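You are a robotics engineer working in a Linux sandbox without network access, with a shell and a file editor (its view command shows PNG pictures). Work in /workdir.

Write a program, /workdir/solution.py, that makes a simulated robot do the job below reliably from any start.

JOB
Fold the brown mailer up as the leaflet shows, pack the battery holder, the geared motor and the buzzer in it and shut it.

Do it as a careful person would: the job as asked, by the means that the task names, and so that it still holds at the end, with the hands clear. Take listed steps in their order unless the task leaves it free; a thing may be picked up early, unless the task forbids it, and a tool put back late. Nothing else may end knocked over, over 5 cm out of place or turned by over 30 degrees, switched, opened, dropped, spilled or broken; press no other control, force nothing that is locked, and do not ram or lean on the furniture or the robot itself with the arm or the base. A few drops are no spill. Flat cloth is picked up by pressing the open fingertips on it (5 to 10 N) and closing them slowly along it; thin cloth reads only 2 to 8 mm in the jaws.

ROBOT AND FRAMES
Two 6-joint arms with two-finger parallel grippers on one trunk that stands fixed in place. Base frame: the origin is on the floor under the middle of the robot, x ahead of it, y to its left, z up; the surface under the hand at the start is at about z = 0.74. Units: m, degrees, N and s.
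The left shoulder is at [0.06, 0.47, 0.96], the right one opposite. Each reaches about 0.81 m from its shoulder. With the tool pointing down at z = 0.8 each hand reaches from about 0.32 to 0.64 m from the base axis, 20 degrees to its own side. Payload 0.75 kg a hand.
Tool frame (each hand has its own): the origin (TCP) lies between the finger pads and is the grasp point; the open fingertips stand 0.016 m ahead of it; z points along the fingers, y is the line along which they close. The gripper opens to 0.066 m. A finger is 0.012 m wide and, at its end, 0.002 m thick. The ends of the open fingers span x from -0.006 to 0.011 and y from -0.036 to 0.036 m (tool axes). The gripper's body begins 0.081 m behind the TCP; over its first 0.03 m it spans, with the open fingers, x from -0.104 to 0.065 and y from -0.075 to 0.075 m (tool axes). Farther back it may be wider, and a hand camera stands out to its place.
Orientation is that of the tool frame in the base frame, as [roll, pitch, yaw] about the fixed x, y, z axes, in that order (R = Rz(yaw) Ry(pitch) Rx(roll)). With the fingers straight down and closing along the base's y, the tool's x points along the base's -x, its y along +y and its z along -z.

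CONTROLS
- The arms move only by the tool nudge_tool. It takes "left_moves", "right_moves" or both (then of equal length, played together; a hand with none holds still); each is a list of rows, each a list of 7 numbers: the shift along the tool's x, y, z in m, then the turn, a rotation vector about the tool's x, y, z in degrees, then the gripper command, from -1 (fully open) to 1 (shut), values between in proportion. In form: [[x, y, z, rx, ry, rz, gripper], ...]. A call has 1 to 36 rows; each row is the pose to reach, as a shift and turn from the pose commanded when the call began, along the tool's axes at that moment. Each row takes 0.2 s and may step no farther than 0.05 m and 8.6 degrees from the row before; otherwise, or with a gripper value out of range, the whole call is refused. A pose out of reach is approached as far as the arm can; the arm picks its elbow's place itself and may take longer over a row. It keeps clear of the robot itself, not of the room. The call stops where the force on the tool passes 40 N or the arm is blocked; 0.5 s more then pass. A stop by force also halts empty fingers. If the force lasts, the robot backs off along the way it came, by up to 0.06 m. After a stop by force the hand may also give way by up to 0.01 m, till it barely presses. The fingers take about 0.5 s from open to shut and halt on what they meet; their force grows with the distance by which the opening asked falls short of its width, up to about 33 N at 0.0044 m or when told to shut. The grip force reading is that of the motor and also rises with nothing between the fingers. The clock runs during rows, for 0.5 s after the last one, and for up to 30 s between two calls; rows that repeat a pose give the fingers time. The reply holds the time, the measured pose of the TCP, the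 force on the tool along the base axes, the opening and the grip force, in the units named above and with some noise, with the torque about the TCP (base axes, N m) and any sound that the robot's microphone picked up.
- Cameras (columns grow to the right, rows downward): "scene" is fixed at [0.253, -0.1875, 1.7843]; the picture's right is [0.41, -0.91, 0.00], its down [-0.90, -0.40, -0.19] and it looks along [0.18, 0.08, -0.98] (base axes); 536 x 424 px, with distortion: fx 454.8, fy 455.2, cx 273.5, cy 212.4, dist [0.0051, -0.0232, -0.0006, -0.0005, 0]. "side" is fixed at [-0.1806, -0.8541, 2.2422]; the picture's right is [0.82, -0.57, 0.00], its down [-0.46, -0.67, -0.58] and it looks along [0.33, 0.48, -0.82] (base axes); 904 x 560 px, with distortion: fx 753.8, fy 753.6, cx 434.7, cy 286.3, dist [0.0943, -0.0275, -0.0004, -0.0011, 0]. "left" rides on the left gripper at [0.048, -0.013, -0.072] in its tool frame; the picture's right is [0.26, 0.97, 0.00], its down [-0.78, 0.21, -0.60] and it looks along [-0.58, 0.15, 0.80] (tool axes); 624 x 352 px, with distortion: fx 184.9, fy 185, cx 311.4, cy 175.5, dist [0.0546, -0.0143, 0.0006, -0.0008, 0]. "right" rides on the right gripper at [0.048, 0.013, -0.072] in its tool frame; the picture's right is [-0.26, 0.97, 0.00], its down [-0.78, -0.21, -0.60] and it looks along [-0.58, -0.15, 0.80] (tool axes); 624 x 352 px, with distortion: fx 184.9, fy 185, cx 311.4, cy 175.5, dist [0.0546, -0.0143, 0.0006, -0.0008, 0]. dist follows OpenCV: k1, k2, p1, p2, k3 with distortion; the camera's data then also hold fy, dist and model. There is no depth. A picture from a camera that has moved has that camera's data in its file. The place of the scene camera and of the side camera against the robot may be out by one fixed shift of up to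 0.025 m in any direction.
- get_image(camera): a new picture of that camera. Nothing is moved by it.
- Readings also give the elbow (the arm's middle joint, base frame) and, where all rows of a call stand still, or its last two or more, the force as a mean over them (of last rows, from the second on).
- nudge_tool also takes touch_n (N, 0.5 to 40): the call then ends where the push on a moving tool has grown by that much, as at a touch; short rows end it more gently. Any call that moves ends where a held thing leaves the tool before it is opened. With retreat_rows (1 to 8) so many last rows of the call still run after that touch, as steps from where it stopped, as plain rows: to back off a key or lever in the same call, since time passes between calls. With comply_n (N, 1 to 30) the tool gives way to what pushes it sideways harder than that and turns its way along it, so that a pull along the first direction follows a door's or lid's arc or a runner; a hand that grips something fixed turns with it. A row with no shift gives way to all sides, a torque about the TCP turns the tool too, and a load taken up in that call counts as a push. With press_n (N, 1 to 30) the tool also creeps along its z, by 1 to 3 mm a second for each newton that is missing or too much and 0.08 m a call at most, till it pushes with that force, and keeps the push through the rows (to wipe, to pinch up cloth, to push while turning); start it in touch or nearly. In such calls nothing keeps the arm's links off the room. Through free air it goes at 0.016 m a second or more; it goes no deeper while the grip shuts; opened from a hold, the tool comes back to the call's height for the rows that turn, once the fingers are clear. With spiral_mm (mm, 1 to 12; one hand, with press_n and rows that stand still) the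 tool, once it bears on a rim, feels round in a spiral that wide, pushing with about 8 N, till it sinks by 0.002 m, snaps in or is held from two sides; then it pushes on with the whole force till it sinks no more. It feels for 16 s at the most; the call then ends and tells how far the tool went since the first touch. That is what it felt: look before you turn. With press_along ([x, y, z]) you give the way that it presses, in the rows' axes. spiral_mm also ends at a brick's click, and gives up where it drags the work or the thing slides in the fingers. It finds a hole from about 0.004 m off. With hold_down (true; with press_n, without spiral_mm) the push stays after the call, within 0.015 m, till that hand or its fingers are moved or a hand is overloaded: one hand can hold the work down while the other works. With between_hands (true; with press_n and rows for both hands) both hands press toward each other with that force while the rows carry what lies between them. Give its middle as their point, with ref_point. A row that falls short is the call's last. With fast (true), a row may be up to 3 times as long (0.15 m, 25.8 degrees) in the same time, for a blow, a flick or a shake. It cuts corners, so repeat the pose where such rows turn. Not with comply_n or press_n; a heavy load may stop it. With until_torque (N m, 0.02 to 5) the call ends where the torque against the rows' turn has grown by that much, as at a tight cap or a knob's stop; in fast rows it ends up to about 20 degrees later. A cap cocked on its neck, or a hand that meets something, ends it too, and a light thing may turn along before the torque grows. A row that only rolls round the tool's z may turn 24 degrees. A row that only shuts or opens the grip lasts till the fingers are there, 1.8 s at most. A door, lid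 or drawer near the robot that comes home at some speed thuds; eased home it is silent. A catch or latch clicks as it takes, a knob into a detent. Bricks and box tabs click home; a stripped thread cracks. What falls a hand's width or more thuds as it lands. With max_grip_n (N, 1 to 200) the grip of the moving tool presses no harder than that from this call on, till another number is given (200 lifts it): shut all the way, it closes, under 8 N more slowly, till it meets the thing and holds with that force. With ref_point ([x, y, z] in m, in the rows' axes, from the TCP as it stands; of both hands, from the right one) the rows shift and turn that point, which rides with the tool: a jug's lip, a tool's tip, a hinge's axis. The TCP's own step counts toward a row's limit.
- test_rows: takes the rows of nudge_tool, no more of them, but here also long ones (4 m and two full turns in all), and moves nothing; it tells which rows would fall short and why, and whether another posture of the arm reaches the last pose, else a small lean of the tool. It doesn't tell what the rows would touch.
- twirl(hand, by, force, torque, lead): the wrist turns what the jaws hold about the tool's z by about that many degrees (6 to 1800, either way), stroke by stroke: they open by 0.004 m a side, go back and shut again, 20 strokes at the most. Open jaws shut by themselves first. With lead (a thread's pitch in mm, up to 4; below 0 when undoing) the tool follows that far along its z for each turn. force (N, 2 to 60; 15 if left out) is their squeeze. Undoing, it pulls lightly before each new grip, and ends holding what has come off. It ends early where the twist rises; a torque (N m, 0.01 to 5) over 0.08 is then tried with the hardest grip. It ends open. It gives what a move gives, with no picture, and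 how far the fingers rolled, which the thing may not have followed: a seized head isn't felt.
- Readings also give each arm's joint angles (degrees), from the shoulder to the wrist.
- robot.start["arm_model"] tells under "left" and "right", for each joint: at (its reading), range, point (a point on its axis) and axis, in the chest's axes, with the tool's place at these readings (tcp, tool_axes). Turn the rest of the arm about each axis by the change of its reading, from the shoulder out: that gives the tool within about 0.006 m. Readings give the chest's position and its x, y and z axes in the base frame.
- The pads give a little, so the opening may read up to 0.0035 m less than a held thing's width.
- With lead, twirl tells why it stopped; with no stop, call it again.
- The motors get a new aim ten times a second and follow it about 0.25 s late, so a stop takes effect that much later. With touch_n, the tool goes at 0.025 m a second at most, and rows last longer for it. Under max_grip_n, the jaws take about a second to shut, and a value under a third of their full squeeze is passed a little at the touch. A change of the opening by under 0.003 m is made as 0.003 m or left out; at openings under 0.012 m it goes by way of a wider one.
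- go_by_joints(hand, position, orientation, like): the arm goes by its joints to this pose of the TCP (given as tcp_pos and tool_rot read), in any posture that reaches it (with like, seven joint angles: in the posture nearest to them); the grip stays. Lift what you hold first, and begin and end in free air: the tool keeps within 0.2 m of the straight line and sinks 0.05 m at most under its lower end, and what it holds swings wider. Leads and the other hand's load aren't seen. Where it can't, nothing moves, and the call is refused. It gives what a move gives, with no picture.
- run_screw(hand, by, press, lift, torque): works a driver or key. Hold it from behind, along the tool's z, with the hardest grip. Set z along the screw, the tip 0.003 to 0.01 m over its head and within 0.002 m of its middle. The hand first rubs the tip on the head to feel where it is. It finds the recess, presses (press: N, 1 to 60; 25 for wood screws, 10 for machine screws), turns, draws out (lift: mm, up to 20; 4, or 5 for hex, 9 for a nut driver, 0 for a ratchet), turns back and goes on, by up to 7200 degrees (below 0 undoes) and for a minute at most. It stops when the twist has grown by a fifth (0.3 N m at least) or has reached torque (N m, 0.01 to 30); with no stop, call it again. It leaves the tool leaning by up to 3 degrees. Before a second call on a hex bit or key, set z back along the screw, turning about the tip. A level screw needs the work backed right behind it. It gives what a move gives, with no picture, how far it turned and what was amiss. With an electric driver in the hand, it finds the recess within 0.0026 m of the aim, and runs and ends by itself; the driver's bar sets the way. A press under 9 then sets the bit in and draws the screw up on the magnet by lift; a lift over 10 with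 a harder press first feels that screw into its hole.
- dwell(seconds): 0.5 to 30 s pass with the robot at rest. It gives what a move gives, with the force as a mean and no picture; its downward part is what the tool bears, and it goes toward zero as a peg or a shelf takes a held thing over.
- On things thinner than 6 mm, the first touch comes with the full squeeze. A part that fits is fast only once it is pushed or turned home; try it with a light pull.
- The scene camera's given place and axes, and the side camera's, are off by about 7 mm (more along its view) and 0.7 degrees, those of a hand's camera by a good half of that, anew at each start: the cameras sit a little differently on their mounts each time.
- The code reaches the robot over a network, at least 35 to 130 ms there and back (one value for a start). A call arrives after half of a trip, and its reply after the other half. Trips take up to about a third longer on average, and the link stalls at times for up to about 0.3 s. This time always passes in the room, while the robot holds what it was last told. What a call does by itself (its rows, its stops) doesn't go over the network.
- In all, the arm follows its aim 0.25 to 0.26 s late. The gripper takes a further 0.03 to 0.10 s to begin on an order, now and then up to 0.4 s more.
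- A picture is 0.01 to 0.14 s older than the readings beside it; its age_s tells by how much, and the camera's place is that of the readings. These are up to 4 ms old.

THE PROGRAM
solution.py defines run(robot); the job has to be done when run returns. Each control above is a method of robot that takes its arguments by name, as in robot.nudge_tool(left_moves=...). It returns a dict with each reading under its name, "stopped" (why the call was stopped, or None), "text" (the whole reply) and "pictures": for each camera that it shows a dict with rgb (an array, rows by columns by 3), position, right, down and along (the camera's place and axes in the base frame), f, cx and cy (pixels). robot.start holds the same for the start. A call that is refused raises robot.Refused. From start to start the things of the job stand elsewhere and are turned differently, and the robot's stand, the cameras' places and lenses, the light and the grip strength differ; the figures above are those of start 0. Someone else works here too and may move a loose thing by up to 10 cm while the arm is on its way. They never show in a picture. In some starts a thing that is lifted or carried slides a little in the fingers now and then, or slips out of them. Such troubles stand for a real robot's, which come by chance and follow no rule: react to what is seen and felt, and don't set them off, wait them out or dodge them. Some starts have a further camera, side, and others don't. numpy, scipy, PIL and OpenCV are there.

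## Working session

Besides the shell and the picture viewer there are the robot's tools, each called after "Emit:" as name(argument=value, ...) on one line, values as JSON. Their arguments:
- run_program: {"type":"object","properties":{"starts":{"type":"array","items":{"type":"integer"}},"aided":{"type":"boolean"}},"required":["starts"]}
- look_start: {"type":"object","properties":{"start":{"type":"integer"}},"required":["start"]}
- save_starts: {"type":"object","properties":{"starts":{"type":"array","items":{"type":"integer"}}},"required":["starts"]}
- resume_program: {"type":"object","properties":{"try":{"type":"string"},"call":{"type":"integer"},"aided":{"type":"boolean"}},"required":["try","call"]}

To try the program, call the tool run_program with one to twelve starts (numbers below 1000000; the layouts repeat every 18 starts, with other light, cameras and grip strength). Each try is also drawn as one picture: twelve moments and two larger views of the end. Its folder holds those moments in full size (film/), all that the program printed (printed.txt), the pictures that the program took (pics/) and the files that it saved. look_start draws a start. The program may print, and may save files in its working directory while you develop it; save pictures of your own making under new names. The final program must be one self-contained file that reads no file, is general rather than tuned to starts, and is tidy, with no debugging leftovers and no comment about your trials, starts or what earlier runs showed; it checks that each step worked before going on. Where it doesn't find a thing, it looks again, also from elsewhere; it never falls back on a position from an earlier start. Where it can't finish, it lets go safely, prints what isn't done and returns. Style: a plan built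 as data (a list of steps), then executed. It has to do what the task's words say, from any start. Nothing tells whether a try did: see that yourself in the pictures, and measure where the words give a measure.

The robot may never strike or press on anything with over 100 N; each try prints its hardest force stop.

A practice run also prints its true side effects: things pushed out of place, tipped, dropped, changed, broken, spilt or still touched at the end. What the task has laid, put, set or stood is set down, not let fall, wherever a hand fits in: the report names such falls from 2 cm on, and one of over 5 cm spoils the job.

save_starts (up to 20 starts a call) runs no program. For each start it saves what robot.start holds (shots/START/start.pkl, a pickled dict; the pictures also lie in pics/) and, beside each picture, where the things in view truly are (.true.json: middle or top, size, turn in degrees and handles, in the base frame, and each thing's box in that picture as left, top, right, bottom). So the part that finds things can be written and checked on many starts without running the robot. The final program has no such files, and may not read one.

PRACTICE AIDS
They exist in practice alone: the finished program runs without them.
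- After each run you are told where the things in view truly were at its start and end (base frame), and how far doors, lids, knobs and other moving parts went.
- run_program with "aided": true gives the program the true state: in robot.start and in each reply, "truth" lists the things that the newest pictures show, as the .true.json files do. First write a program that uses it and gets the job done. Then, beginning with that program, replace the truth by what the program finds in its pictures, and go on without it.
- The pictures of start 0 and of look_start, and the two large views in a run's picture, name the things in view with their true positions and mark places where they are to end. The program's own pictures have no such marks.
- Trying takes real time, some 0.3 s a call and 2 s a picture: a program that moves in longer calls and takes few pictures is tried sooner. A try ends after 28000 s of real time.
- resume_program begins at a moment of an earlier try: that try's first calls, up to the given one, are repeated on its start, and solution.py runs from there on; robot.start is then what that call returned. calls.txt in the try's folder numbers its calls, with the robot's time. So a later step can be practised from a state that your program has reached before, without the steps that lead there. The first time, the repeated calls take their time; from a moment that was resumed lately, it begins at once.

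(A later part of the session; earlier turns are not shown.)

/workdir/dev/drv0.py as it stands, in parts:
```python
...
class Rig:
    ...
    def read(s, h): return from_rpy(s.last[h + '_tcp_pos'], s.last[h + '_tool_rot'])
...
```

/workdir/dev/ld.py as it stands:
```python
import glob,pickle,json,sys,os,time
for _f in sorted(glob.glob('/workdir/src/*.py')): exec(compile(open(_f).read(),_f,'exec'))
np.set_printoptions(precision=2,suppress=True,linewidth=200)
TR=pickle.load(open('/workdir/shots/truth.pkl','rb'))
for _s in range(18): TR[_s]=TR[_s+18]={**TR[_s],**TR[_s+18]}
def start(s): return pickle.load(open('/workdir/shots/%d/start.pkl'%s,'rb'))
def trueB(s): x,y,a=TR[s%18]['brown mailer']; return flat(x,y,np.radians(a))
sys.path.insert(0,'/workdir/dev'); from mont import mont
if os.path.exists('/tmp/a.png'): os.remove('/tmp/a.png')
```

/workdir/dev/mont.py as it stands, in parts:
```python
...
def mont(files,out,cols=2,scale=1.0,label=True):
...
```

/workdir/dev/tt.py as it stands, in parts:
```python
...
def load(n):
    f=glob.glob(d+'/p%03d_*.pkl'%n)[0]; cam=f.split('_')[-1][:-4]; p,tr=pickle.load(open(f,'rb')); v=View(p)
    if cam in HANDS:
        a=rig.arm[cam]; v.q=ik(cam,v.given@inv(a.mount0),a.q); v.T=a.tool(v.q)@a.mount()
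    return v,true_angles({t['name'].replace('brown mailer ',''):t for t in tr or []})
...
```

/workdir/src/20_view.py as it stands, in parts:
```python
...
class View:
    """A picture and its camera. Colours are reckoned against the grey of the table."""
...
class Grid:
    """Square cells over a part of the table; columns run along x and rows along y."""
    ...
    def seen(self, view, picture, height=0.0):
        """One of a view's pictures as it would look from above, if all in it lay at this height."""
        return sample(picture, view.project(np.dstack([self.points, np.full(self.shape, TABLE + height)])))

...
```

```bash
cd /workdir && cat dev/ops.py dev/exp20.py dev/exp29.py dev/steps.py dev/end.py dev/exp32.py
```

```text
DEBUG=1
def hold(rig,h,B,X,Y,az=180,el=62,x=(0,-1,0),N=22,w=0.0,over=0.04,brace=0):
    H=lambda z,f=0:stop(h,B,[X,Y,z],way(az,el),x,w,push=(-brace*f/N,0,-f))
    go(rig,h,[H(over),H(0.012)],0.02); go(rig,h,[H(0.004),H(0.0036,N)],0.004)
    return lambda: go(rig,h,[H(0.004),H(over)],0.015)
def peel(rig,h,B,edge,r,Y,top=36,N=11,el=82,x=(0,-1,0)):
    def A(p,t=0,f=0,out=0,up=0):
        u=np.array([cosd(t),0,sind(t)])
        return stop(h,B,p+r*(u-X_)+out*u+up*Z_,way(180,el),x,OPEN,X_,-f*u)
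    p=np.array([edge+0.001,Y,0.0006])
    go(rig,h,[A(p,out=0.005,up=0.03),A(p,out=0.005,up=0.008)],0.02);go(rig,h,[A(p,out=0.004)],0.005); settle(rig,h,0.0007,2)
    go(rig,h,[A(p),A(p,f=N/2)],0.003)
    for k in range(2):
        p[:2]=tip_of(rig,h,B,X_)[:2]; go(rig,h,[A(p,f=N)])
        if DEBUG: print('  anchor',p*1e3,tip_of(rig,h,B,X_)*1e3,felt(rig.arm[h]))
    if DEBUG:
        for t in np.linspace(0,top,5)[1:]:
            go(rig,h,[A(p,t,N)],0.004); show(rig,'  peel %d %s %s'%(t,tip_of(rig,h,B,X_)*1e3,felt(rig.arm[h])),(h,))
    else: go(rig,h,[A(p,t,N) for t in np.linspace(0,top,6)[1:]],0.004)
    go(rig,h,[A(p,top),A(p,top,out=0.014),A(p,top,out=0.014,up=0.02)],0.01)
def wall_axes(s,t): return np.array([0,s*cosd(t),sind(t)]),np.array([0,-s*sind(t),cosd(t)])
def scoop(h,B,s,t,X,r=0.048,dz=0.0,N=0.0,g0=0.0):
    u,n=wall_axes(s,t); b=np.interp(t,[0,30,100],[31,22,8]); g=np.interp(t,[0,60,100],[g0,0.28,0.36])
    p=np.array([X,s*0.059,MID+dz])+r*u-0.0025*n; p[2]=max(p[2],0.001)
    return stop(h,B,p,-(np.sqrt(1-min(g,0)**2-sind(b)**2)*X_+sind(b)*n+g*u),-u,OPEN,-n,(-N,0,0))
def sweep(h,B,s,t,X=0.085,r=0.056,back=0.0,N=0.0):
    u,n=wall_axes(s,t); p=np.array([X,s*0.059,MID])+r*u-(0.0015+np.hypot(0.005*sind(t),0.002*cosd(t))+back)*n
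    el=np.interp(p[2],[0.02,0.06],[36,20])
    return stop(h,B,p,way(180,el),-Y_,0.0,push=N*n)
def stand(h,B,X,Y,z,N=0.0,lean=0.0,x=-Y_):
    return stop(h,B,[X,Y,z],-cosd(lean)*Z_+sind(lean)*x,x,OPEN,push=(0,0,-N))
def pin(rig,h,X,Y,N=24,over=0.04,**kw):
    S=lambda z,N=0:stand(h,rig.B,X,Y,z,N,**kw)
    go(rig,h,[S(over),S(0.012)],0.02); go(rig,h,[S(0.004),S(0.0034,N)],0.004)
    return lambda: go(rig,h,[S(0.004),S(over)],0.015)
def heading(B): return np.arctan2(B[1,0],B[0,0])
def drag(rig,h,G,Y=0.0):
    B=rig.B; up=pin(rig,h,0,Y,12)
    mid=lambda t:flat(*(B[:2,3]*(1-t)+G[:2,3]*t),heading(B)*(1-t)+heading(G)*t)
    go(rig,h,[stand(h,mid(t),0,Y,0.0034,12) for t in (0.25,0.5,0.75,1)],0.008); rig.B=G; up()
def lookout(h,B): return stop(h,B,[0.14,-0.05,0.13],way(180,62),-Y_,OPEN)
def shove(h,B,s,t,X,r=0.052,w=OPEN,el=32,N=0.0,inward=0.0,dz=0.0):
    """the lower finger, coming from the side, behind a front (s=-1) or back wall that stands at t degrees"""
    u,n=wall_axes(s,t); p=np.array([X,s*0.059,MID+dz])+r*u-(0.0015+0.005*abs(sind(t))+0.001*abs(cosd(t)))*n; p[2]=max(p[2],0.001)
    return stop(h,B,p,way(180,el),-Y_,w,-Z_,N*n-inward*X_)
def work(B): return B@pose(rz(-np.pi/2*np.round(heading(B)/(np.pi/2)+1)))
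def ray(t): return np.array([cosd(t),0,sind(t)])
def flap(h,W,X0,r,Y,t,el,s=0.0,N=0.0,F=0.0,w=0.03,up=0.0):
    """the outer finger at the edge of a flap that is hinged at X0 and stands at t degrees, its tip s past the edge"""
    p=np.array([X0,Y,MID+up])+r*ray(t)-s*ray(max(t,el-6))-np.interp(s,[0,0.01],[0.0013,0.0028])*ray(t+90)
    return stop(h,W,p,way(180,el),-Y_,w,X_,F*ray(t+90)-N*ray(t))
def catch(rig,h,W,X0,r,Y,N):
    A=lambda X0,Y,**k:flap(h,W,X0+0.001,r,Y,0,80,**k)
    go(rig,h,[A(X0+0.006,Y,up=0.03),A(X0+0.006,Y,up=0.008)],0.025);go(rig,h,[A(X0+0.005,Y)],0.005); settle(rig,h,0.0007,2)
    go(rig,h,[A(X0,Y),A(X0,Y,N=N/2)],0.003)
    for k in range(2):
        p=tip_of(rig,h,W,X_); go(rig,h,[A(p[0]-r-0.001,p[1],N=N)])
    if DEBUG: print('  anchor',tip_of(rig,h,W,X_)*1e3,felt(rig.arm[h]))
    return p[0]-r,p[1]
def shift(rig,goals,spots,el=70,N=15):
    """drags the box with both hands' shut fingertips; spots: where each hand presses, in the box frame"""
    def S(h,B,z,N=0,A=None):
        p=apply(B,[*spots[h],0]); W=flat(p[0],p[1],-np.pi/2); f=-N*Z_
        if A is not None: f=f+0.5*N*unit((p-apply(A,[*spots[h],0]))@W[:3,:3]+1e-9)*[OWN[h],1,0]
        return stop(h,W,[0,0,z],way(180,el)-np.interp(p[0],[0.2,0.36],[0.45,0])*Y_,-Y_,push=f)
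    B=rig.B; both(rig,{h:[S(h,B,0.05),S(h,B,0.012)] for h in HANDS},0.03); both(rig,{h:[S(h,B,0.004),S(h,B,0.003,N)] for h in HANDS},0.004)
    way_=[flat(*(A[:2,3]*(1-t)+G[:2,3]*t),heading(A)*(1-t)+heading(G)*t) for A,G in zip([B]+goals,goals) for t in (0.25,0.5,0.75,1)]
    both(rig,{h:[S(h,G,0.003,N,A) for A,G in zip([B]+way_,way_)] for h in HANDS},0.008); rig.B=B=goals[-1]
    both(rig,{h:[S(h,B,0.003,N),S(h,B,0.004),S(h,B,0.05)] for h in HANDS},0.015)
def rest(h,B,x=-Y_): return stop(h,B,[0.24,0,0.11],way(180,50),x,OPEN)
def handle(h,B,t,X=0.0,el=90,w=0.0,up=0.0,N=0.0,r=0.036):
    """the fingers astride the front wall, which stands at t degrees"""
    u,n=wall_axes(-1,t)
    return stop(h,B,np.array([X,-0.059,MID+up])+r*u,-sind(el)*u-cosd(el)*X_,X_,w,push=-N*Z_)
def between(A,G,t): return flat(*(A[:2,3]*(1-t)+G[:2,3]*t),heading(A)*(1-t)+heading(G)*t)
def foot(h,B,z,N=0.0): return stop(h,B,[0.158,0,z],way(180,46),X_,OPEN,push=-N*Z_)
def behind(h,B,t,lid,F=0.0,off=0.0,out=0.0):
    k=lambda *v:np.interp(t,[45,95,120,145],v); ang={'back':t,'lid':lid}; n=frames(ang)['lid'][:3,2]
    return stop(h,B,on('lid',ang,k(0.11,0.09,0.075,0.075)+out,0.059+k(0.105,0.095,0.085,0.085),k(0.01,0.004,0.003,0.003)+off),way(k(198,205,205,195),k(9,12,20,30)),-Z_,push=F*n)
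def nudge(h,B,wall,w,t,F=0.0,off=0.0,out=0.0):
    """the shut fingers on the outside of an ear that stands at t degrees, its wall at w"""
    s=1 if wall=='back' else -1; name='right %s ear'%wall; ang={wall:w,name:t}
    p=on(name,ang,0.138,s*0.0705,np.interp(t,[0,30,90,150],[0.009,0.005,0.0005,0.004])+off)
    return stop(h,B,p+out*X_+out*0.6*Z_,way(180-t*0.08 if s>0 else 186,38),-Y_,push=F*frames(ang)[name][:3,2])
def astride(h,B,o,roll,gap=0.0,shut=False,up=0.0,out=0.0,lean=0.0):
    """one finger behind the outer side wall (at o degrees), the other on the inner wall, which is rolled over by roll degrees"""
    rho=np.interp(roll,[60,180],[0.034,0.054]); Y=np.interp(roll,[60,180],[0.004,0.012]); top=np.interp(roll,[0,30,105],[0,20,90]); ang={'right outer':o,'right top':top,'right inner':roll-top}; P=on('right inner',ang,0.1732+rho,Y,0.001+gap)
    el=np.interp(roll,[50,90,130,160],[34,56,82,96])-lean; w=0.06 if o<90 else min((0.1008+gap-P[0])/sind(el)-0.002,0.064)
    skew=np.interp(el,[55,80],[0,35])
    return stop(h,B,P+up*Z_+out*X_+w*shut/2*way(0,90-el),cosd(skew)*way(180,el)+sind(skew)*Y_,-Y_,0.0 if shut else w,-X_)
def pry(h,W,t,w,N=0.0,up=0.0):
    """the inner fingertip on the lid beside the tuck's crease, the outer one at the tuck's edge"""
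    return stop(h,W,[0.238,0,0.003+up],way(180,88.3+t),-Y_,0.064,-X_,-N*Z_)._replace(width=w)
def run(robot):
    rig,st=restore(robot,'/workdir/runs/010_start14/ck_std.pkl'); rig.B=st['B']; rig.ang={}
    h='right'; o='left'
    shift(rig,[flat(0.32,-0.01,np.radians(-80)),flat(0.32,-0.0,np.radians(-40)),flat(0.35,-0.06,0)],{'left':(-0.12,0.09),'right':(0.12,-0.09)}); cheat(rig,'turned')
    for k in range(2):
        if abs(heading(rig.B))>0.1: shift(rig,[flat(0.35,-0.06,0)],{'left':(-0.12,0.09),'right':(0.12,-0.09)}); cheat(rig,'turned')
    W=work(rig.B); go(rig,h,[stop(h,W,[0.16,-0.03,0.05],way(180,80),-Y_,0.03)],0.03)
    checkpoint(rig,'R')
    up=hold(rig,o,W,0.007,-0.03,el=60,N=24); cheat(rig,'held'); W=work(rig.B)
    X0,Y=catch(rig,h,W,0.059,0.068,-0.03,13)
    for t,el,s,N,F in ((8,70,0,13,2),(17,56,0,12,4),(32,45,0.004,9,5),(55,42,0.016,4,5),(90,40,0.018,0,6),(120,38,0.018,0,6),(150,38,0.018,0,6)):
        t0=rig.ang.get('front',0) if DRY else t-15
        go(rig,h,[flap(h,W,X0 if t<40 else 0.059,0.068,Y,u,el,s,N,F) for u in ([t-15,t] if t>60 else [t])],0.006); rig.ang['front']=t; show(rig,'%d '%t+state(rig,h,X_),('side',))
    wait(rig,30); go(rig,h,[flap(h,W,0.059,0.068,Y,t,38,0.018) for t in (135,120,105,90,75)],0.012); rig.ang['front']=90; up(); cheat(rig,'free')
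    checkpoint(rig,'F')
def run(robot):
    rig,st=restore(robot,'/workdir/runs/032_start14/ck_R.pkl'); f='right'; b='left'; W=work(rig.B); P=lambda *a,**k:pry(b,W,*a,**k); cams=('scene',b)
    fly(rig,{b:[P(0,OPEN,up=0.05),P(0,OPEN,up=0.012)]}); go(rig,b,[P(0,OPEN,up=0.004)],0.004); settle(rig,b,0.0005,3)
    go(rig,b,[P(0,OPEN),P(0,OPEN,20)],0.003); print(state(rig,b,X_),state(rig,b,-X_))
    go(rig,b,[P(0,0,20)]*2,max_grip_n=13); show(rig,'shut %.4f '%rig.arm[b].width+state(rig,b,X_),cams[1:])
    for t in (12,34):
        go(rig,b,[P(t,0,16)],0.004); rig.ang['tuck']=t; show(rig,'%d %.4f '%(t,rig.arm[b].width)+state(rig,b,-X_),cams[1:])
    go(rig,b,[P(12,0,16),P(12,OPEN,10),P(12,OPEN),P(12,OPEN,up=0.03)],0.01,max_grip_n=13); rig.ang['tuck']=10; cheat(rig,'pried',cams)
    if rig.ang['tuck']<4: return
    up=hold(rig,f,W,0.015,0,el=58); cheat(rig,'held'); W=work(rig.B)
    U=lambda h,X,Y,z:stop(h,W,[X,Y,z],way(180,40),-Y_,OPEN,X_)
    go(rig,b,[U(b,0.335,0,0.025),U(b,0.312,0,0.002)],0.02,max_grip_n=200); settle(rig,b,0.001,2); go(rig,b,[U(b,0.286,0,0.002)])
    L=lambda t,F=1.7:flap(b,W,0.059,0.244,0,t,np.interp(t,[0,30,110],[40,26,20]),np.interp(t,[30,70],[0.019,0.03]),0,F,OPEN)
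    for t in (30,70,110):
        go(rig,b,[L(u) for u in range(max(t-32,6),t+1,8)],0.015); rig.ang['back']=t-8; show(rig,'%d '%t+state(rig,b,X_),('side',))
    wait(rig,8); go(rig,b,[L(u,0) for u in range(102,39,-10)],0.025); rig.ang['back']=54; up(); cheat(rig,'free',('side','scene'))
    checkpoint(rig,'bk1')
def lever(rig,h,edge,Y,top=34):
    W=work(rig.B)
    def P(t,w,N=0.0,up=0.0): return stop(h,W,[edge-0.065,Y,0.003+up],way(180,88.3+t),-Y_,0.064,-X_,-N*Z_)._replace(width=w)
    fly(rig,{h:[P(0,OPEN,up=0.05),P(0,OPEN,up=0.012)]}); go(rig,h,[P(0,OPEN,up=0.004)],0.004); settle(rig,h,0.0005,3)
    go(rig,h,[P(0,OPEN),P(0,OPEN,20)],0.003); go(rig,h,[P(0,0,20)]*2,max_grip_n=16)
    show(rig,'shut %.4f'%rig.arm[h].width,(h,)); go(rig,h,[P(12,0,20),P(top,0,20)],0.006); show(rig,'top %.4f'%rig.arm[h].width,(h,))
    go(rig,h,[P(top-12,0,6),P(top-20,0,0),P(top-20,OPEN,up=0.003),P(top-20,OPEN,up=0.01),P(10,OPEN,up=0.05)],0.015)
def front(rig,f='right',b='left'):
    W=work(rig.B); t=rig.ang['back']+0.72*rig.ang.get('lid',0); U=lambda X,z:stop(f,W,[X,-0.04,z],way(180,40),-Y_,OPEN,X_); K=lambda r,t:stop(b,W,0.059*X_+r*ray(t),way(180,95),-Y_)
    fly(rig,{f:[U(0.16,0.09),U(0.18,0.02)],b:[K(0.28,t-14),K(0.28,t+12),K(0.22,t+9)]}); go(rig,b,[K(0.22,t-9)],0.008); cheat(rig,'rocked')
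    go(rig,f,[U(0.145,0.003),U(0.108,0.003)]); go(rig,b,[K(0.22,t+9)]); rig.ang['front']=11; cheat(rig,'under')
    up=hold(rig,b,W,0.011,0.014,el=76,N=24); cheat(rig,'held'); W=work(rig.B)
    E=lambda t,F=6:flap(f,W,0.059,0.068,-0.04,t,np.interp(t,[15,90,150],[40,28,30]),0.018,0,F,np.interp(t,[30,90],[OPEN,0.03]))
    go(rig,f,[E(t) for t in range(15,151,15)],0.006); rig.ang['front']=150; show(rig,'over '+state(rig,f,X_),('side',))
    wait(rig,30); go(rig,f,[E(t,0) for t in (135,120,105,90,75)],0.012); rig.ang['front']=85; up(); cheat(rig,'free')
    both(rig,{b:[stop(b,W,[0.011,0.014,0.2],way(180,76),-Y_),stop(b,W,[0.3,0,0.28],way(180,70),-Y_,OPEN)],f:[stop(f,W,[0.12,-0.04,0.07],way(180,35),-Y_,0.03),stop(f,W,[0.14,0,0.12],-Z_,-Y_,0.03)]},0.03)
def carry(rig,f,G):
    B=rig.B; t=rig.ang['front']; fly(rig,{f:handle(f,B,t,w=0.03,r=0.1)})
    go(rig,f,[handle(f,B,t,w=0.03)],0.015); settle(rig,f,0.001,2); go(rig,f,[handle(f,B,t)]*4,max_grip_n=20)
    go(rig,f,[handle(f,between(B,G,k),t,up=0.012) for k in (0,0.25,0.5,0.75,1)],0.012); rig.B=G
    go(rig,f,[handle(f,G,t)],0.005); go(rig,f,[handle(f,G,t,w=0.03)]*3+[handle(f,G,t,w=0.03,r=0.1)],0.015,max_grip_n=200); cheat(rig,'down')
def back2(rig,f='right',b='left'):
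    B=rig.B; t0=rig.ang['back']; lid=rig.ang['lid']
    go(rig,f,[stop(f,B,[0.2,0,0.13],way(180,50),X_)],0.03); fly(rig,{b:foot(b,B,0.06)})
    both(rig,{b:[foot(b,B,0.012)],f:[behind(f,B,t0,lid,0,0.012,o) for o in (0.07,0)]},0.025); go(rig,b,[foot(b,B,0.005),foot(b,B,0.004,22)],0.004); cheat(rig,'held'); B=rig.B
    go(rig,f,[behind(f,B,u,np.interp(u,[120,146],[lid+4,2]),4) for u in np.linspace(t0,146,11)[1:]],0.012); rig.ang['back']=146; show(rig,'over '+state(rig,f),('side',))
    wait(rig,30); go(rig,f,[behind(f,B,u,lid) for u in (130,115,100,85,70)],0.02); rig.ang['back']=85; go(rig,f,[behind(f,B,70,lid,out=0.09)],0.03)
    go(rig,b,[foot(b,B,0.005),foot(b,B,0.05)],0.015); cheat(rig,'free',('side','scene',f))
def ears(rig,f,b):
    B=rig.B; A=rig.ang
    fly(rig,{b:rest(b,B,X_),f:rest(f,B)}); fly(rig,{b:foot(b,B,0.05),f:nudge(f,B,"back",A["back"],0,0,0.012,0.06)})
    go(rig,b,[foot(b,B,0.012)],0.025); go(rig,b,[foot(b,B,0.005),foot(b,B,0.004,22)],0.004); cheat(rig,'held',quiet=True); B=rig.B; A=rig.ang
    for wall in ('back','front'):
        n='%s %s ear'%(f,wall); E=lambda *a:nudge(f,B,wall,A[wall],*a); t0=A.get(n,0)
        go(rig,f,[E(t0,0,0.012,0.04),E(t0,0,0.012)],0.025)
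        go(rig,f,[E(u,3) for u in np.linspace(t0,150,13)[1:]],0.008); A[n]=150
        wait(rig,30); go(rig,f,[E(u) for u in (135,120,100,80)]+[E(80,0,0,0.07)],0.02); A[n]=90
    go(rig,b,[foot(b,B,0.005),foot(b,B,0.05)],0.015); cheat(rig,'free',('side','scene',f))
def side(rig,f,b):
    B=rig.B; A=rig.ang; O,T,I=[f+' '+n for n in ('outer','top','inner')]; cams=('scene',f)
    H=lambda B,**k:handle(b,B,90,0.035,66,**{'r':0.04,**k}); U=lambda X,z:stop(f,B,[X,-0.02,z],way(180,40),-Y_,OPEN,X_)
    fly(rig,{b:rest(b,B,X_),f:rest(f,B)}); fly(rig,{b:H(B,w=0.04,r=0.1),f:[U(0.28,0.03),U(0.275,0.012)]})
    go(rig,b,[H(B,w=0.04)],0.015); go(rig,b,[H(B)]*4,max_grip_n=20); go(rig,b,[H(B,up=0.024)],0.008); A['front']=87
    B=B0=rig.B=flat(0.37,0,-np.pi/2); both(rig,{b:[H(B,up=0.024)],f:[U(0.255,0.007)]}); go(rig,f,[U(0.22,0.007)]); go(rig,b,[H(B),H(B,N=10)],0.005); cheat(rig,'down',cams); B=rig.B; A=rig.ang
    L=lambda t,F=2:flap(f,B,0.0983,0.1417,-0.02,t,np.interp(t,[10,96],[40,28]),0.025,0,F,np.interp(t,[30,90],[OPEN,0.04]))
    go(rig,f,[L(u) for u in range(8,97,8)],0.012); A[O]=90
    R=lambda r,F=3:stop(f,B,on('right inner',{'right outer':90,'right top':r/2,'right inner':r/2},0.213,-0.02,0.0015),way(180,28),-Y_,0.04,X_,F*ray(180+r))
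    go(rig,f,[R(r) for r in (30,45,60,75,85)],0.008); A[T]=A[I]=45
    S=lambda *a,**k:astride(f,B,*a,**k); K=lambda X,Y:stop(f,B,[X,Y,0.125],way(180,25),-Y_)
    wait(rig,5); C=lambda o,r:stop(f,B,on('right inner',{'right outer':o,'right top':r},0.205,0.004,0.001),way(180,28),-Y_)
    go(rig,f,[C(90,80),C(90,80),C(70,60),C(48,42),C(30,30)],0.01); A[O]=40; A[T]=30; A[I]=0; show(rig,'let go',cams)
    if A['back']<85:
        go(rig,f,[K(0.23,0.02),K(0.18,0.117),K(0.125,0.117)],0.02); go(rig,f,[K(0.125,0.047)],0.006); A['back']=91
        go(rig,f,[K(0.125,0.09),K(0.17,0.09),K(0.23,0.02)],0.015); A['back']=85
    go(rig,f,[S(28,28),S(45,40)],0.012); A[O]=45; A[T]=40; show(rig,'seated',cams)
    go(rig,f,[S(*a) for a in ((60,45),(75,50),(89.9,54))],0.006); A[O]=90; A[T]=54
    go(rig,f,[S(90,r) for r in (65,78,90,103,116,130,145,160,166)],0.006); A[T]=A[I]=83; show(rig,'rolled w=%.4f'%rig.arm[f].width,(f,)); checkpoint(rig,'rolled'+f,B0=B0); lock(rig,f,b,B0)
def lock(rig,f,b,B0):
    B=rig.B; A=rig.ang; O,T,I=[f+' '+n for n in ('outer','top','inner')]; cams=('scene',f); S=lambda *a,**k:astride(f,B,*a,**k); H=lambda B,**k:handle(b,B,90,0.035,66,**{'r':0.04,**k})
    go(rig,f,[S(90,172,shut=True)]*4,max_grip_n=200); A[T]=A[I]=90; show(rig,'shut w=%.4f'%rig.arm[f].width,(f,))
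    for lean in (8,16,0,16,0):
        go(rig,f,[S(90,178,shut=True,lean=lean)]*2); heard='click' in rig.reply['text']; show(rig,'lean %d w=%.4f'%(lean,rig.arm[f].width),(f,))
        if heard or DRY and lean==0: break
    else: raise Trouble('no click')
    G=lambda **k:S(90,180,gap=0.01,lean=7,**k); go(rig,f,[S(90,180,shut=True,lean=7),G()])
    go(rig,b,[H(B0),H(B0,w=0.03),H(B0,w=0.03),H(B0,w=0.03,r=0.09),rest(b,B,X_)],0.02,max_grip_n=200)
    go(rig,f,[G(),G(up=0.075),G(up=0.085,out=0.08)],0.015)
    cheat(rig,'free',cams)
def fan(h,B,t,F=0.0,off=0.0,out=0.0):
    """the shut fingers on the outside of a wing that stands at t degrees"""
    ang={'back':90,'lid':F*np.interp(t,[0,20,50,90,150],[0,3,2.5,0,-2]),'right wing':t}
    p=on('right wing',ang,0.133,0.183,np.interp(t,[0,30,90,150],[0.009,0.005,0.0005,0.004])+off)
    return stop(h,B,p+out*X_,way(182-t*0.08,25),-Y_,push=F*frames(ang)['right wing'][:3,2])
def wing(rig,f,b):
    B=rig.B; A=rig.ang; n=f+' wing'; H=lambda B,**k:handle(b,B,90,0.01,84,**{'r':0.038,**k}); G=flat(0.37,0,-np.pi/2)
    fly(rig,{b:rest(b,B,X_),f:rest(f,G)}); fly(rig,{b:[handle(b,B,90,0.12,70,w=0.04,r=0.1)._replace(T=pose(p=[-0.03,0,0])@handle(b,B,90,0.12,70,r=0.1).T),handle(b,B,80,0,84,w=0.04,r=0.1),H(B,w=0.04,r=0.085)]})
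    go(rig,b,[H(B,w=0.04)],0.015); go(rig,b,[H(B)]*4,max_grip_n=200); go(rig,b,[H(B,up=0.004),H(G,up=0.004),H(G),H(G,N=18)],0.008); rig.B=G; cheat(rig,'held',('scene',f)); B=rig.B; A=rig.ang
    E=lambda *a:fan(f,B,*a); t0=A.get(n,0); fly(rig,{f:[E(t0,0,0.014,0.05),E(t0,0,0.014)]})
    for t in (50,100,150):
        go(rig,f,[E(u,4) for u in np.linspace(t0,t,5)[1:]],0.008); t0=A[n]=t; show(rig,'%d '%t+state(rig,f),('side',f) if t==50 else (f,))
    wait(rig,30); go(rig,f,[E(u) for u in (135,120,100,75)]+[E(75,0,0,0.07)],0.02); A[n]=90
    go(rig,b,[H(G),H(G,w=0.03),H(G,w=0.03),H(G,w=0.03,r=0.085),handle(b,G,80,0,84,w=0.04,r=0.11),handle(b,G,80,0.16,70,w=0.04,r=0.12)],0.02); cheat(rig,'free',('scene',f))
def crown(h,B,lid,a,F=0.0,up=0.0,out=0.0):
    """the back of the lower finger on the tuck's edge"""
    p=on('tuck',{'back':90,'lid':lid,'tuck':a},0.068,0.303)+up*Z_+out*X_; d=np.array([0,sind(16),-cosd(16)]); z=-cosd(19)*X_+sind(19)*d; y=unit(d-z*(d@z))
    return stop(h,B,p+0.036*z-0.018*y,z,np.cross(X_,d)*-1,push=F*d)
def tuck(rig,f):
    B=rig.B; A=rig.ang; l0=A['lid']+A['back']-90; a0=A['tuck']; C=lambda *a,**k:crown(f,B,*a,**k)
    fly(rig,{f:[C(l0,a0,up=0.02,out=0.13),C(l0,a0,up=0.015)]}); go(rig,f,[C(l0,a0),C(l0+2,a0+3,8)],0.005); show(rig,'on '+state(rig,f),('side',))
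    for a in (45,80,112):
        go(rig,f,[C(np.interp(u,[15,35],[l0+2,l0+9]),u,np.interp(u,[25,70],[11,5.5])) for u in np.linspace(a0,a,5)[1:]],0.006); a0=A['tuck']=a; A['lid']=9; show(rig,'%d '%a+state(rig,f),('side','scene'))
    go(rig,f,[C(l0+5,80,2),C(l0,50),C(l0,50,up=0.03),C(l0,50,up=0.03,out=0.1)],0.015); A['tuck']=57; A['lid']=1; cheat(rig,'free',('side','scene'))
def ridge(h,B,lid,a,r=0.031,N=0.0,gap=0.0,back=0.0,X=0.04):
    """one fingertip on the lid and the other on the tuck, r from the crease between them"""
    ang={'back':90,'lid':lid,'tuck':a}; P=on('lid',ang,X,0.241-r); Q=on('tuck',ang,X,0.241+r); y=unit(P-Q); d=np.cross(y,X_); k=np.interp(lid+a/2,[30,66,113],[58,45,15]); z=cosd(k)*d-sind(k)*X_
    return stop(h,B,(P+Q)/2-back*d,z,X_,min(np.linalg.norm(P-Q)+gap,OPEN),push=-N*Z_)
def shut(rig,f):
    B=rig.B; A=rig.ang; l0=A['lid']+A['back']-90; a0=A['tuck']; R=lambda *a,**k:ridge(f,B,*a,**k); cams=('side','scene')
    fly(rig,{f:[R(l0,a0,gap=1,back=0.05,X=0.14),R(l0,a0,gap=1,back=0.035)]}); go(rig,f,[R(l0,a0,gap=1),R(l0+3,a0+5,N=2)],0.008)
    go(rig,f,[R(l0+8,a,N=5) for a in (80,92,104,116)],0.005); A.update(lid=l0+8,tuck=116); show(rig,'gripped %.4f '%rig.arm[f].width+state(rig,f),cams)
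    for l in (35,55,70):
        go(rig,f,[R(u,116,N=4) for u in np.linspace(A['lid'],l,4)[1:]],0.006); A['lid']=l; show(rig,'%d '%l+state(rig,f),cams)
    checkpoint(rig,'in')
    go(rig,f,[R(72,100,N=3),R(72,100,gap=0.01,back=0.04)],0.006); cheat(rig,'let go',cams)
    P=lambda l,N=0,up=0:stop(f,B,on('lid',{'back':90,'lid':l},0,0.225)+up*Z_,way(180,65),X_,push=-N*Z_)
    go(rig,f,[P(60,0,0.03)],0.02); go(rig,f,[P(70,2),P(80,4),P(90,5),P(91,15)],0.006); A.update(lid=90,tuck=90); show(rig,'home '+state(rig,f),cams); wait(rig,30)
    go(rig,f,[P(90),P(90,0,0.08)],0.01); wait(rig,5); cheat(rig,'end',cams)
def run(robot):
    rig,st=restore(robot,'/workdir/runs/056_start14/ck_sides.pkl')
    wing(rig,'right','left'); wing(rig,'left','right'); checkpoint(rig,'wings'); fly(rig,{'left':rest('left',rig.B)}); tuck(rig,'right'); checkpoint(rig,'tuck')
    if rig.ang['tuck']>45: shut(rig,'right')
```

```bash
cd /workdir && cat dev/clear.py dev/dry.py dev/v.py dev/tt.py dev/mont.py; ls runs | tail -30; ls runs/056_start14 | head -30; cat dev/exp30.py dev/exp31.py; du -sh runs
```

```text
import numpy as np
from scipy.spatial import ConvexHull
def _box(x,y,z): return np.array([(a,b,c) for a in x for b in y for c in z],float)
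def _parts(h,w):
    P={}; w=w*500
    sec=lambda t,x0,x1,y0,y1:_box((x0,x1),(w+y0,w+y1),(15.3-t,))
    for s,n in ((1,'+'),(-1,'-')):
        P['tip'+n]=np.r_[sec(0,-1.4,8.3,0,1.9),sec(6,-3.5,9.5,.6,4.5)]*[1,s,1]
        P['fin'+n]=np.r_[sec(6,-3.5,9.5,.6,4.5),sec(32,-13,15,3,16)]*[1,s,1]
        P['root'+n]=np.r_[sec(32,-13,15,3,16),sec(55,-25,25,5,26),sec(96,-23,23,5,24)]*[1,s,1]
    c=13 if h=='right' else -13
    P['rail']=_box((-22,22),(-75,75),(-81,-104)); P['block']=_box((-38,22),(-32,32),(-104,-215)); P['hump']=np.r_[_box((-38,),(-21,21),(-112,-133)),_box((-108,),(-21,21),(-94,-118))]; P['cam']=_box((44,66),(c-11,c+11),(-66,-89))
    return {k:v*1e-3 for k,v in P.items()}
_C={}
def parts(h,w):
    k=(h,round(w*1e3))
    if k not in _C:
        out={}
        for n,V in _parts(h,k[1]*1e-3).items():
            H=ConvexHull(V); E=np.unique(H.equations.round(6),axis=0); pts=[V]
            for s in H.simplices:
                for a,b in ((0,1),(1,2),(0,2)): pts.append(np.linspace(V[s[a]],V[s[b]],int(np.linalg.norm(V[s[a]]-V[s[b]])/0.006)+2))
            out[n]=(E,np.unique(np.concatenate(pts).round(4),axis=0))
        _C[k]=out
    return _C[k]
def sdf(E,P): return (P@E[:,:3].T+E[:,3]).max(1)
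def cloud(PANELS):
    import cv2
    out={}
    for n,(par,at,ax,O) in PANELS.items():
        e=np.concatenate([np.linspace(a,b,int(np.linalg.norm(a-b)/0.002)+1) for a,b in zip(O,np.roll(O,-1,0))])
        g=np.array([(x,y) for x in np.arange(O[:,0].min(),O[:,0].max(),0.004) for y in np.arange(O[:,1].min(),O[:,1].max(),0.004) if cv2.pointPolygonTest((O*1e3).astype(np.float32),(x*1e3,y*1e3),False)>0]).reshape(-1,2)
        p=np.r_[e,g]; out[n]=np.c_[p,0*p[:,0]+0.0015]
    return out
# offline dry run of solution.py: joint ranges and clearances per call
import sys,os,io
sys.path.insert(0,'/workdir/dev'); from clear import *
os.chdir('/tmp'); G={'__name__':'sol'}; exec(open('/workdir/solution.py').read(),G); np=G['np']; apply,inv,HANDS=G['apply'],G['inv'],G['HANDS']
class Fake:
    start={}; Refused=Exception
class DSpy:
    def __init__(s,robot,n=0): s.n=n; s.truth={}; s.Refused=Exception
    def __getattr__(s,name):
        if name.startswith('__'): raise AttributeError(name)
        def f(**kw): s.n+=1; return dict(stopped=None,text='')
        return f
G['Spy']=DSpy; G['DRY']=True
def take(s,r):
    s.reply=r
    for a in s.arm.values(): a.q=a.q_aim.copy(); a.width=(1-a.grip)/2*0.066
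G['Rig'].take=take; G['Rig'].look=lambda s,c:None
G['relocate']=lambda rig,h,B,*a,**k:B
CL=cloud(G['PANELS']); pend=[]
def flush(rig):
    if not pend: return
    n,paths,now,B0,a0=pend.pop(); N=max(len(p) for p in paths.values()); a1=rig.ang; near={}
    def note(k,d,lim,f):
        if d<lim and d<near.get(k[:2],(9,))[0]: near[k[:2]]=(d,k[2],f)
    for k in sorted(set(np.linspace(0,N-1,min(N,7)).round().astype(int))):
        f=(k+1)/N; F=G['frames']({j:a0.get(j,0)*(1-f)+a1.get(j,0)*f for j in set(a0)|set(a1)}); B=B0 if np.allclose(B0,rig.B) else None; H={}
        for h in HANDS:
            row=now[h] if h not in paths else np.array([np.interp(f*len(paths[h]),np.arange(len(paths[h])+1),c) for c in np.r_[[now[h]],paths[h]].T])
            wr=G['chain'](h,row[:6])[3][:3,3]; note((h[0],'DECK','wrist'),np.hypot(max(wr[0]-0.176,0),max(abs(wr[2]-0.882)-0.02,0))-0.07,0.012,f)
            H[h]=(rig.arm[h].tool(row[:6]),parts(h,row[6]))
        for h,(T,PP) in H.items():
            for pn,(E,pts) in PP.items():
                W=apply(T,pts)
                if not pn.startswith('tip'): note((h[0],'table',pn),W[:,2].min()-0.74,0.0 if pn[:3]=='fin' else 0.004,f)
                note((h[0],'deck',pn),np.maximum(W[:,0]-0.176,np.abs(W[:,2]-0.882)-0.02).min(),0.008,f)
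                if h=='left':
                    Q=apply(inv(H['right'][0]),W)
                    for qn,(E2,_) in H['right'][1].items(): note(('l','HAND',pn+'/'+qn),sdf(E2,Q).min(),0.010,f)
            if B is None or (h not in paths and a0==a1): continue
            for name,C in CL.items():
                Q=apply(inv(T)@B@F[name],C)
                for pn,(E,pts) in PP.items(): note((h[0],name,pn),sdf(E,Q).min()-0.0015,0.003,f)
    q=' '.join('%s%s'%(h[0],np.degrees(p[-1,:6]).round().astype(int).tolist()) for h,p in paths.items()).replace(', ',' ') if '-v' in sys.argv else ''
    q5=min(np.degrees(np.abs(p[:,4]).min()) for p in paths.values()); q3=min(np.degrees(p[:,2].min()) for p in paths.values())
    s=' '.join('%s.%s:%s %.0f@%.1f'%(h,p,G['short'](n) if ' ' in n else n,d*1e3,f) for (h,n),(d,p,f) in near.items() if not (p[:3]=='tip' and d>-0.002 and '-t' not in sys.argv))+(' q5=%.0f'%q5 if q5<20 else '')+(' q3=%.0f'%q3 if q3<40 else '')
    if s or q: print('  ',n,q,s)
def show(rig,tag,*a,**k): flush(rig); print('[%d]'%rig.robot.n,tag.split('[')[0]); return {}
G['show']=show; G['checkpoint']=lambda *a,**k:None; G['gaps']=lambda *a:np.ones(3)
rr=G['run_rows']
def run_rows(rig,paths,**kw):
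    flush(rig); G['last']=rig
    if not hasattr(rig,'ang'): rig.ang={}
    pend.append((rig.robot.n+1,paths,{h:G['now_row'](rig.arm[h]) for h in HANDS},rig.B.copy(),dict(rig.ang))); rr(rig,paths,**kw)
G['run_rows']=run_rows
try: G['run'](Fake())
finally: flush(G['last'])
# usage: v.py RUNPREFIX cols scale n1 n2 ... (call numbers; a-b for range)
import sys,glob,pickle,os;sys.path.insert(0,'/workdir/dev')
from mont import *
if os.path.exists('/tmp/a.png'): os.remove('/tmp/a.png')
d=sorted(glob.glob('/workdir/runs/'+sys.argv[1]+'*'))[-1]; ims=[]
for a in sys.argv[4:]:
    cam=''
    if ':' in a: a,cam=a.split(':')
    r=a.split('-')
    for n in range(int(r[0]),int(r[-1])+1):
        for f in glob.glob(d+'/p%03d_%s*.pkl'%(n,cam)):
            p,_=pickle.load(open(f,'rb')); im=p['rgb'][...,::-1].copy()
            if 'side' in f or 'scene' in f:
                X=np.array([0.36,0,0.8])-p['position']; u=p['f']*np.array([X@p['right'],X@p['down']])/(X@p['along'])+[p['cx'],p['cy']]
                k=1.25*p['f']/(X@p['along'])/500; im=cv2.warpAffine(im,np.array([[k*.64,0,u[0]-312*k*.64],[0,k*.64,u[1]-176*k*.64]]),(624,352),flags=cv2.WARP_INVERSE_MAP|cv2.INTER_CUBIC)
                im=(255*(im/255.)**0.8).astype(np.uint8)
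            cv2.putText(im,f.split('/')[-1][1:-4],(3,18),0,0.7,(0,0,255),2); ims.append(im)
mont(ims,'/tmp/a.png',int(sys.argv[2]),float(sys.argv[3]))
# usage: tt.py RUN ck calls... : fit the card in saved pictures, from the true angles + noise; draws /tmp/a.png
import sys,glob,os,time;sys.path.insert(0,'/workdir/dev')
from mont import mont
exec(open('/workdir/solution.py').read())
class F_: start={}; Refused=None
d=sorted(glob.glob('/workdir/runs/'+sys.argv[1]+'*'))[-1]
rig,st=restore(F_(),glob.glob('/workdir/runs/'+sys.argv[2])[0]); B=st['B']; ims=[]
def load(n):
    f=glob.glob(d+'/p%03d_*.pkl'%n)[0]; cam=f.split('_')[-1][:-4]; p,tr=pickle.load(open(f,'rb')); v=View(p)
    if cam in HANDS:
        a=rig.arm[cam]; v.q=ik(cam,v.given@inv(a.mount0),a.q); v.T=a.tool(v.q)@a.mount()
    return v,true_angles({t['name'].replace('brown mailer ',''):t for t in tr or []})
ang=dict(st.get('angles',{}))
for arg in sys.argv[3:]:
    vs=[]
    for n in arg.split('+'):
        v,a=load(int(n)); vs.append(v); ang.update(a)
    loose={j:8 for j in ang if abs(ang[j])>3}; t0=time.time()
    f=fit_card(vs,B,{j:a+(4 if j in loose else 0) for j,a in ang.items()},loose)
    print(arg,'shift',f['shift']*[1e3,1e3,57.3],f['place']*[1e3,1e3,57.3],'good',sum(f['good'].values()),sum(f['expected'].values()),' '.join('%s %.1f/%.1f~%.1f'%(j,f['angles'][j],ang[j],f['spread'][j]) for j in loose),'%.1fs'%(time.time()-t0))
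    for v,T,g in zip(vs,f['cams'],f['found']): ims.append(overlay(v,T,placed(f['B'],f['angles']),g))
if os.path.exists('/tmp/a.png'): os.remove('/tmp/a.png')
mont(ims,'/tmp/a.png',2,1.0)
import sys,cv2,numpy as np
def mont(files,out,cols=2,scale=1.0,label=True):
    ims=[cv2.imread(f) if isinstance(f,str) else f for f in files]
    ims=[cv2.resize(i,None,fx=scale,fy=scale,interpolation=cv2.INTER_CUBIC if scale>1 else cv2.INTER_AREA) for i in ims]
    H=max(i.shape[0] for i in ims);W=max(i.shape[1] for i in ims)
    rows=(len(ims)+cols-1)//cols
    o=np.zeros((rows*H,cols*W,3),np.uint8)
    for k,i in enumerate(ims):
        y,x=k//cols*H,k%cols*W
        o[y:y+i.shape[0],x:x+i.shape[1]]=i
        if label and isinstance(files[k],str): cv2.putText(o,files[k].split('/')[-1][:-4],(x+3,y+14),0,0.5,(0,255,255),1)
    cv2.imwrite(out,o)
if __name__=='__main__':
    mont(sys.argv[3:],'/tmp/a.png',int(sys.argv[1]),float(sys.argv[2]))
028_start14
029_start14
030_start14
031_start14
032_start14
033_start14
034_start14
035_start14
036_start14
037_start14
038_start14
039_start14
040_start14
041_start14
042_start14
043_start14
044_start14
045_start14
046_start14
047_start14
048_start14
049_start14
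050_start14
051_start14
052_start14
053_start14
054_start14
055_start14
056_start14
057_start14
calls.txt
ck_right.pkl
ck_rolledleft.pkl
ck_rolledright.pkl
ck_sides.pkl
film
film.png
log.pkl
p174_scene.pkl
p175_right.pkl
p180_scene.pkl
p181_right.pkl
p186_scene.pkl
p187_right.pkl
p190_right.pkl
p192_right.pkl
p194_right.pkl
p196_right.pkl
p198_right.pkl
p202_scene.pkl
p203_right.pkl
p212_scene.pkl
p213_left.pkl
p218_scene.pkl
p219_left.pkl
p221_scene.pkl
p222_left.pkl
p225_left.pkl
p227_left.pkl
p229_left.pkl
def run(robot):
    rig,st=restore(robot,'/workdir/runs/050_start14/ck_bk1.pkl')
    front(rig); checkpoint(rig,'F'); carry(rig,'right',flat(0.345,0,-np.pi/2)); checkpoint(rig,'std'); back2(rig); checkpoint(rig,'walls')
    ears(rig,'right','left'); ears(rig,'left','right'); checkpoint(rig,'ears')
def run(robot):
    rig,st=restore(robot,'/workdir/runs/053_start14/ck_ears.pkl'); rig.ang.update(back=76.2,lid=1,front=80)
    side(rig,'right','left'); checkpoint(rig,'right'); rig.ang['back']=88; side(rig,'left','right'); checkpoint(rig,'sides')
1.1G	runs
```

```bash
cd /workdir && cat > /tmp/t.py <<'E'
exec(open('/workdir/dev/ld.py').read())
for s in range(18):
    print(s,' '.join('%s(%.2f %.2f %.0f)'%(n[:3]+n.split()[-1][0],*v) for n,v in sorted(TR[s].items())))
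print(json.load(open('shots/3/pics/000_scene.true.json'))['things'][-4:])
ims=[]
g=Grid((0.1,-0.7),(0.95,0.7),0.003)
for s in (0,3,4,9,13,14):
    st=start(s); v=View(st['pictures']['scene']); im=np.nan_to_num(g.seen(v,st['pictures']['scene']['rgb'].astype(np.float32))).astype(np.uint8)
    ims.append(np.ascontiguousarray(im.transpose(1,0,2)[::-1,::-1,::-1]))
mont(ims,'/tmp/a.png',3,1.0)
E
python3 /tmp/t.py
```

```text
0 bath(0.36 0.28 40) brom(0.36 -0.17 -105) buzb(0.49 -0.46 -21) geam(0.43 -0.39 -167)
1 bath(0.51 0.19 51) brom(0.43 -0.15 -132) buzb(0.43 -0.44 134) geam(0.27 -0.38 -34)
2 bath(0.47 0.18 49) brom(0.31 -0.12 -86) buzb(0.28 -0.43 -98) geam(0.49 -0.51 -24)
3 bath(0.35 0.39 79) brom(0.28 0.01 -112) buzb(0.38 -0.40 24) geam(0.38 -0.29 140)
4 bath(0.30 0.46 -82) brom(0.42 0.11 -49) buzb(0.48 -0.16 -127) geam(0.55 -0.25 146)
5 bath(0.27 0.31 -135) brom(0.35 0.04 -70) buzb(0.48 -0.23 157) geam(0.68 -0.19 -45)
6 bath(0.53 0.18 152) brom(0.33 -0.15 -98) buzb(0.42 -0.44 82) geam(0.52 -0.43 -128)
7 bath(0.23 0.26 -156) brom(0.34 -0.10 -65) buzb(0.65 -0.17 -100) geam(0.56 -0.34 -164)
8 bath(0.46 0.23 -111) brom(0.28 -0.11 -81) buzb(0.50 -0.33 -13) geam(0.30 -0.43 -49)
9 bath(0.25 0.39 -73) brom(0.32 -0.12 -50) buzb(0.26 -0.41 118) geam(0.36 -0.37 -142)
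10 bath(0.50 0.20 117) brom(0.27 -0.10 -106) buzb(0.39 -0.48 -109) geam(0.37 -0.36 90)
11 bath(0.27 0.26 -117) brom(0.32 -0.02 -108) buzb(0.30 -0.39 138) geam(0.40 -0.48 80)
12 bath(0.30 0.38 57) brom(0.30 0.07 -85) buzb(0.39 -0.22 49) geam(0.47 -0.29 116)
13 bath(0.51 0.20 169) brom(0.35 -0.17 -101) buzb(0.39 -0.52 97) geam(0.47 -0.43 79)
14 bath(0.40 0.34 33) brom(0.31 -0.03 -104) buzb(0.49 -0.26 80) geam(0.35 -0.46 122)
15 bath(0.25 0.41 -169) brom(0.34 0.05 -45) buzb(0.61 -0.19 -165) geam(0.60 -0.05 -83)
16 bath(0.43 0.28 -163) brom(0.32 -0.09 -108) buzb(0.42 -0.32 146) geam(0.38 -0.40 -116)
17 bath(0.38 0.34 -18) brom(0.34 -0.01 -65) buzb(0.58 -0.15 -78) geam(0.48 -0.38 14)
[{'name': 'brown mailer back wall', 'centre': [0.371, -0.027, 0.741], 'moves': 'turns', 'axis': [-0.37, -0.93, 0.0], 'pivot': [0.339, -0.014, 0.741], 'now': -0.0, 'shut_open': [90.0, 0.0], 'box': [221, 194, 296, 231]}, {'name': 'brown mailer front wall', 'centre': [0.198, 0.042, 0.741], 'moves': 'turns', 'axis': [0.37, 0.93, 0.0], 'pivot': [0.23, 0.029, 0.741], 'now': 0.0, 'shut_open': [90.0, 0.0], 'box': [229, 265, 305, 305]}, {'name': 'brown mailer right inner wall', 'centre': [0.208, -0.185, 0.741], 'handles': [[0.199, -0.209, 0.741]], 'moves': 'turns', 'axis': [-0.93, 0.37, 0.0], 'pivot': [0.221, -0.153, 0.741], 'now': 0.0, 'shut_open': [90.0, 0.0], 'box': [326, 212, 357, 250]}, {'name': 'brown mailer right wall top', 'centre': [0.222, -0.15, 0.741], 'moves': 'turns', 'axis': [-0.93, 0.37, 0.0], 'pivot': [0.223, -0.147, 0.741], 'now': 0.0, 'shut_open': [90.0, 0.0], 'box': [325, 216, 334, 252]}]
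```

View /tmp/a.png

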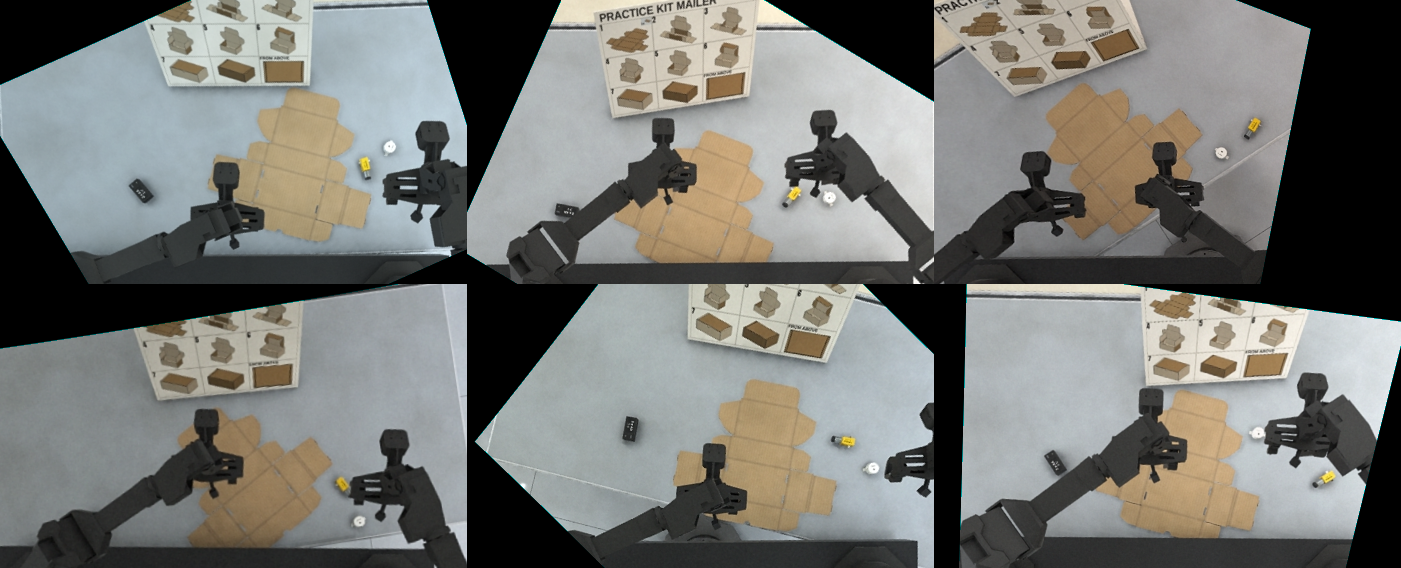

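```bash
cd /workdir && cat > /tmp/t.py <<'E'
exec(open('/workdir/dev/ld.py').read())
j=json.load(open('shots/4/pics/000_scene.true.json')); print([k for k in j],[t['name'] for t in j['things'] if 'mailer' not in t['name']])
print([t for t in j['things'] if 'mailer' not in t['name']])
ims=[]
g=Grid((0.05,-0.6),(0.85,0.6),0.0027)
for s in (4,22,1,5,15,33):
    st=start(s); cam='side' if 'side' in st['pictures'] and s!=22 else 'scene'; v=View(st['pictures'][cam]); im=np.nan_to_num(g.seen(v,v.light)); im=np.clip((im-0.6)*400,0,255).astype(np.uint8)
    im=cv2.cvtColor(np.ascontiguousarray(im.T[::-1,::-1]),cv2.COLOR_GRAY2BGR)
    for x in (0.2,0.3,0.4,0.5):
        for y in (-0.4,-0.2,0,0.2,0.4): cv2.circle(im,(int((0.6-y)/0.0027),int((0.85-x)/0.0027)),1,(0,0,255),-1)
    cv2.putText(im,'%d %s'%(s,cam),(3,15),0,0.5,(0,0,255),1); ims.append(im)
mont(ims,'/tmp/a.png',3,1.0)
E
python3 /tmp/t.py
```

```text
['time_s', 'things'] ['battery holder', 'geared motor', 'buzzer']
[{'name': 'battery holder', 'centre': [0.301, 0.464, 0.749], 'size': [0.068, 0.034, 0.018], 'yaw': -82.0, 'tilt': 0, 'foot_top_z': [0.74, 0.758]}, {'name': 'geared motor', 'centre': [0.551, -0.252, 0.749], 'size': [0.065, 0.034, 0.019], 'yaw': 146.0, 'tilt': 0, 'foot_top_z': [0.74, 0.759], 'box': [366, 361, 397, 381]}, {'name': 'buzzer', 'centre': [0.48, -0.16, 0.748], 'size': [0.048, 0.033, 0.017], 'yaw': -127.0, 'tilt': 0, 'foot_top_z': [0.74, 0.757], 'box': [333, 327, 348, 347]}]
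```

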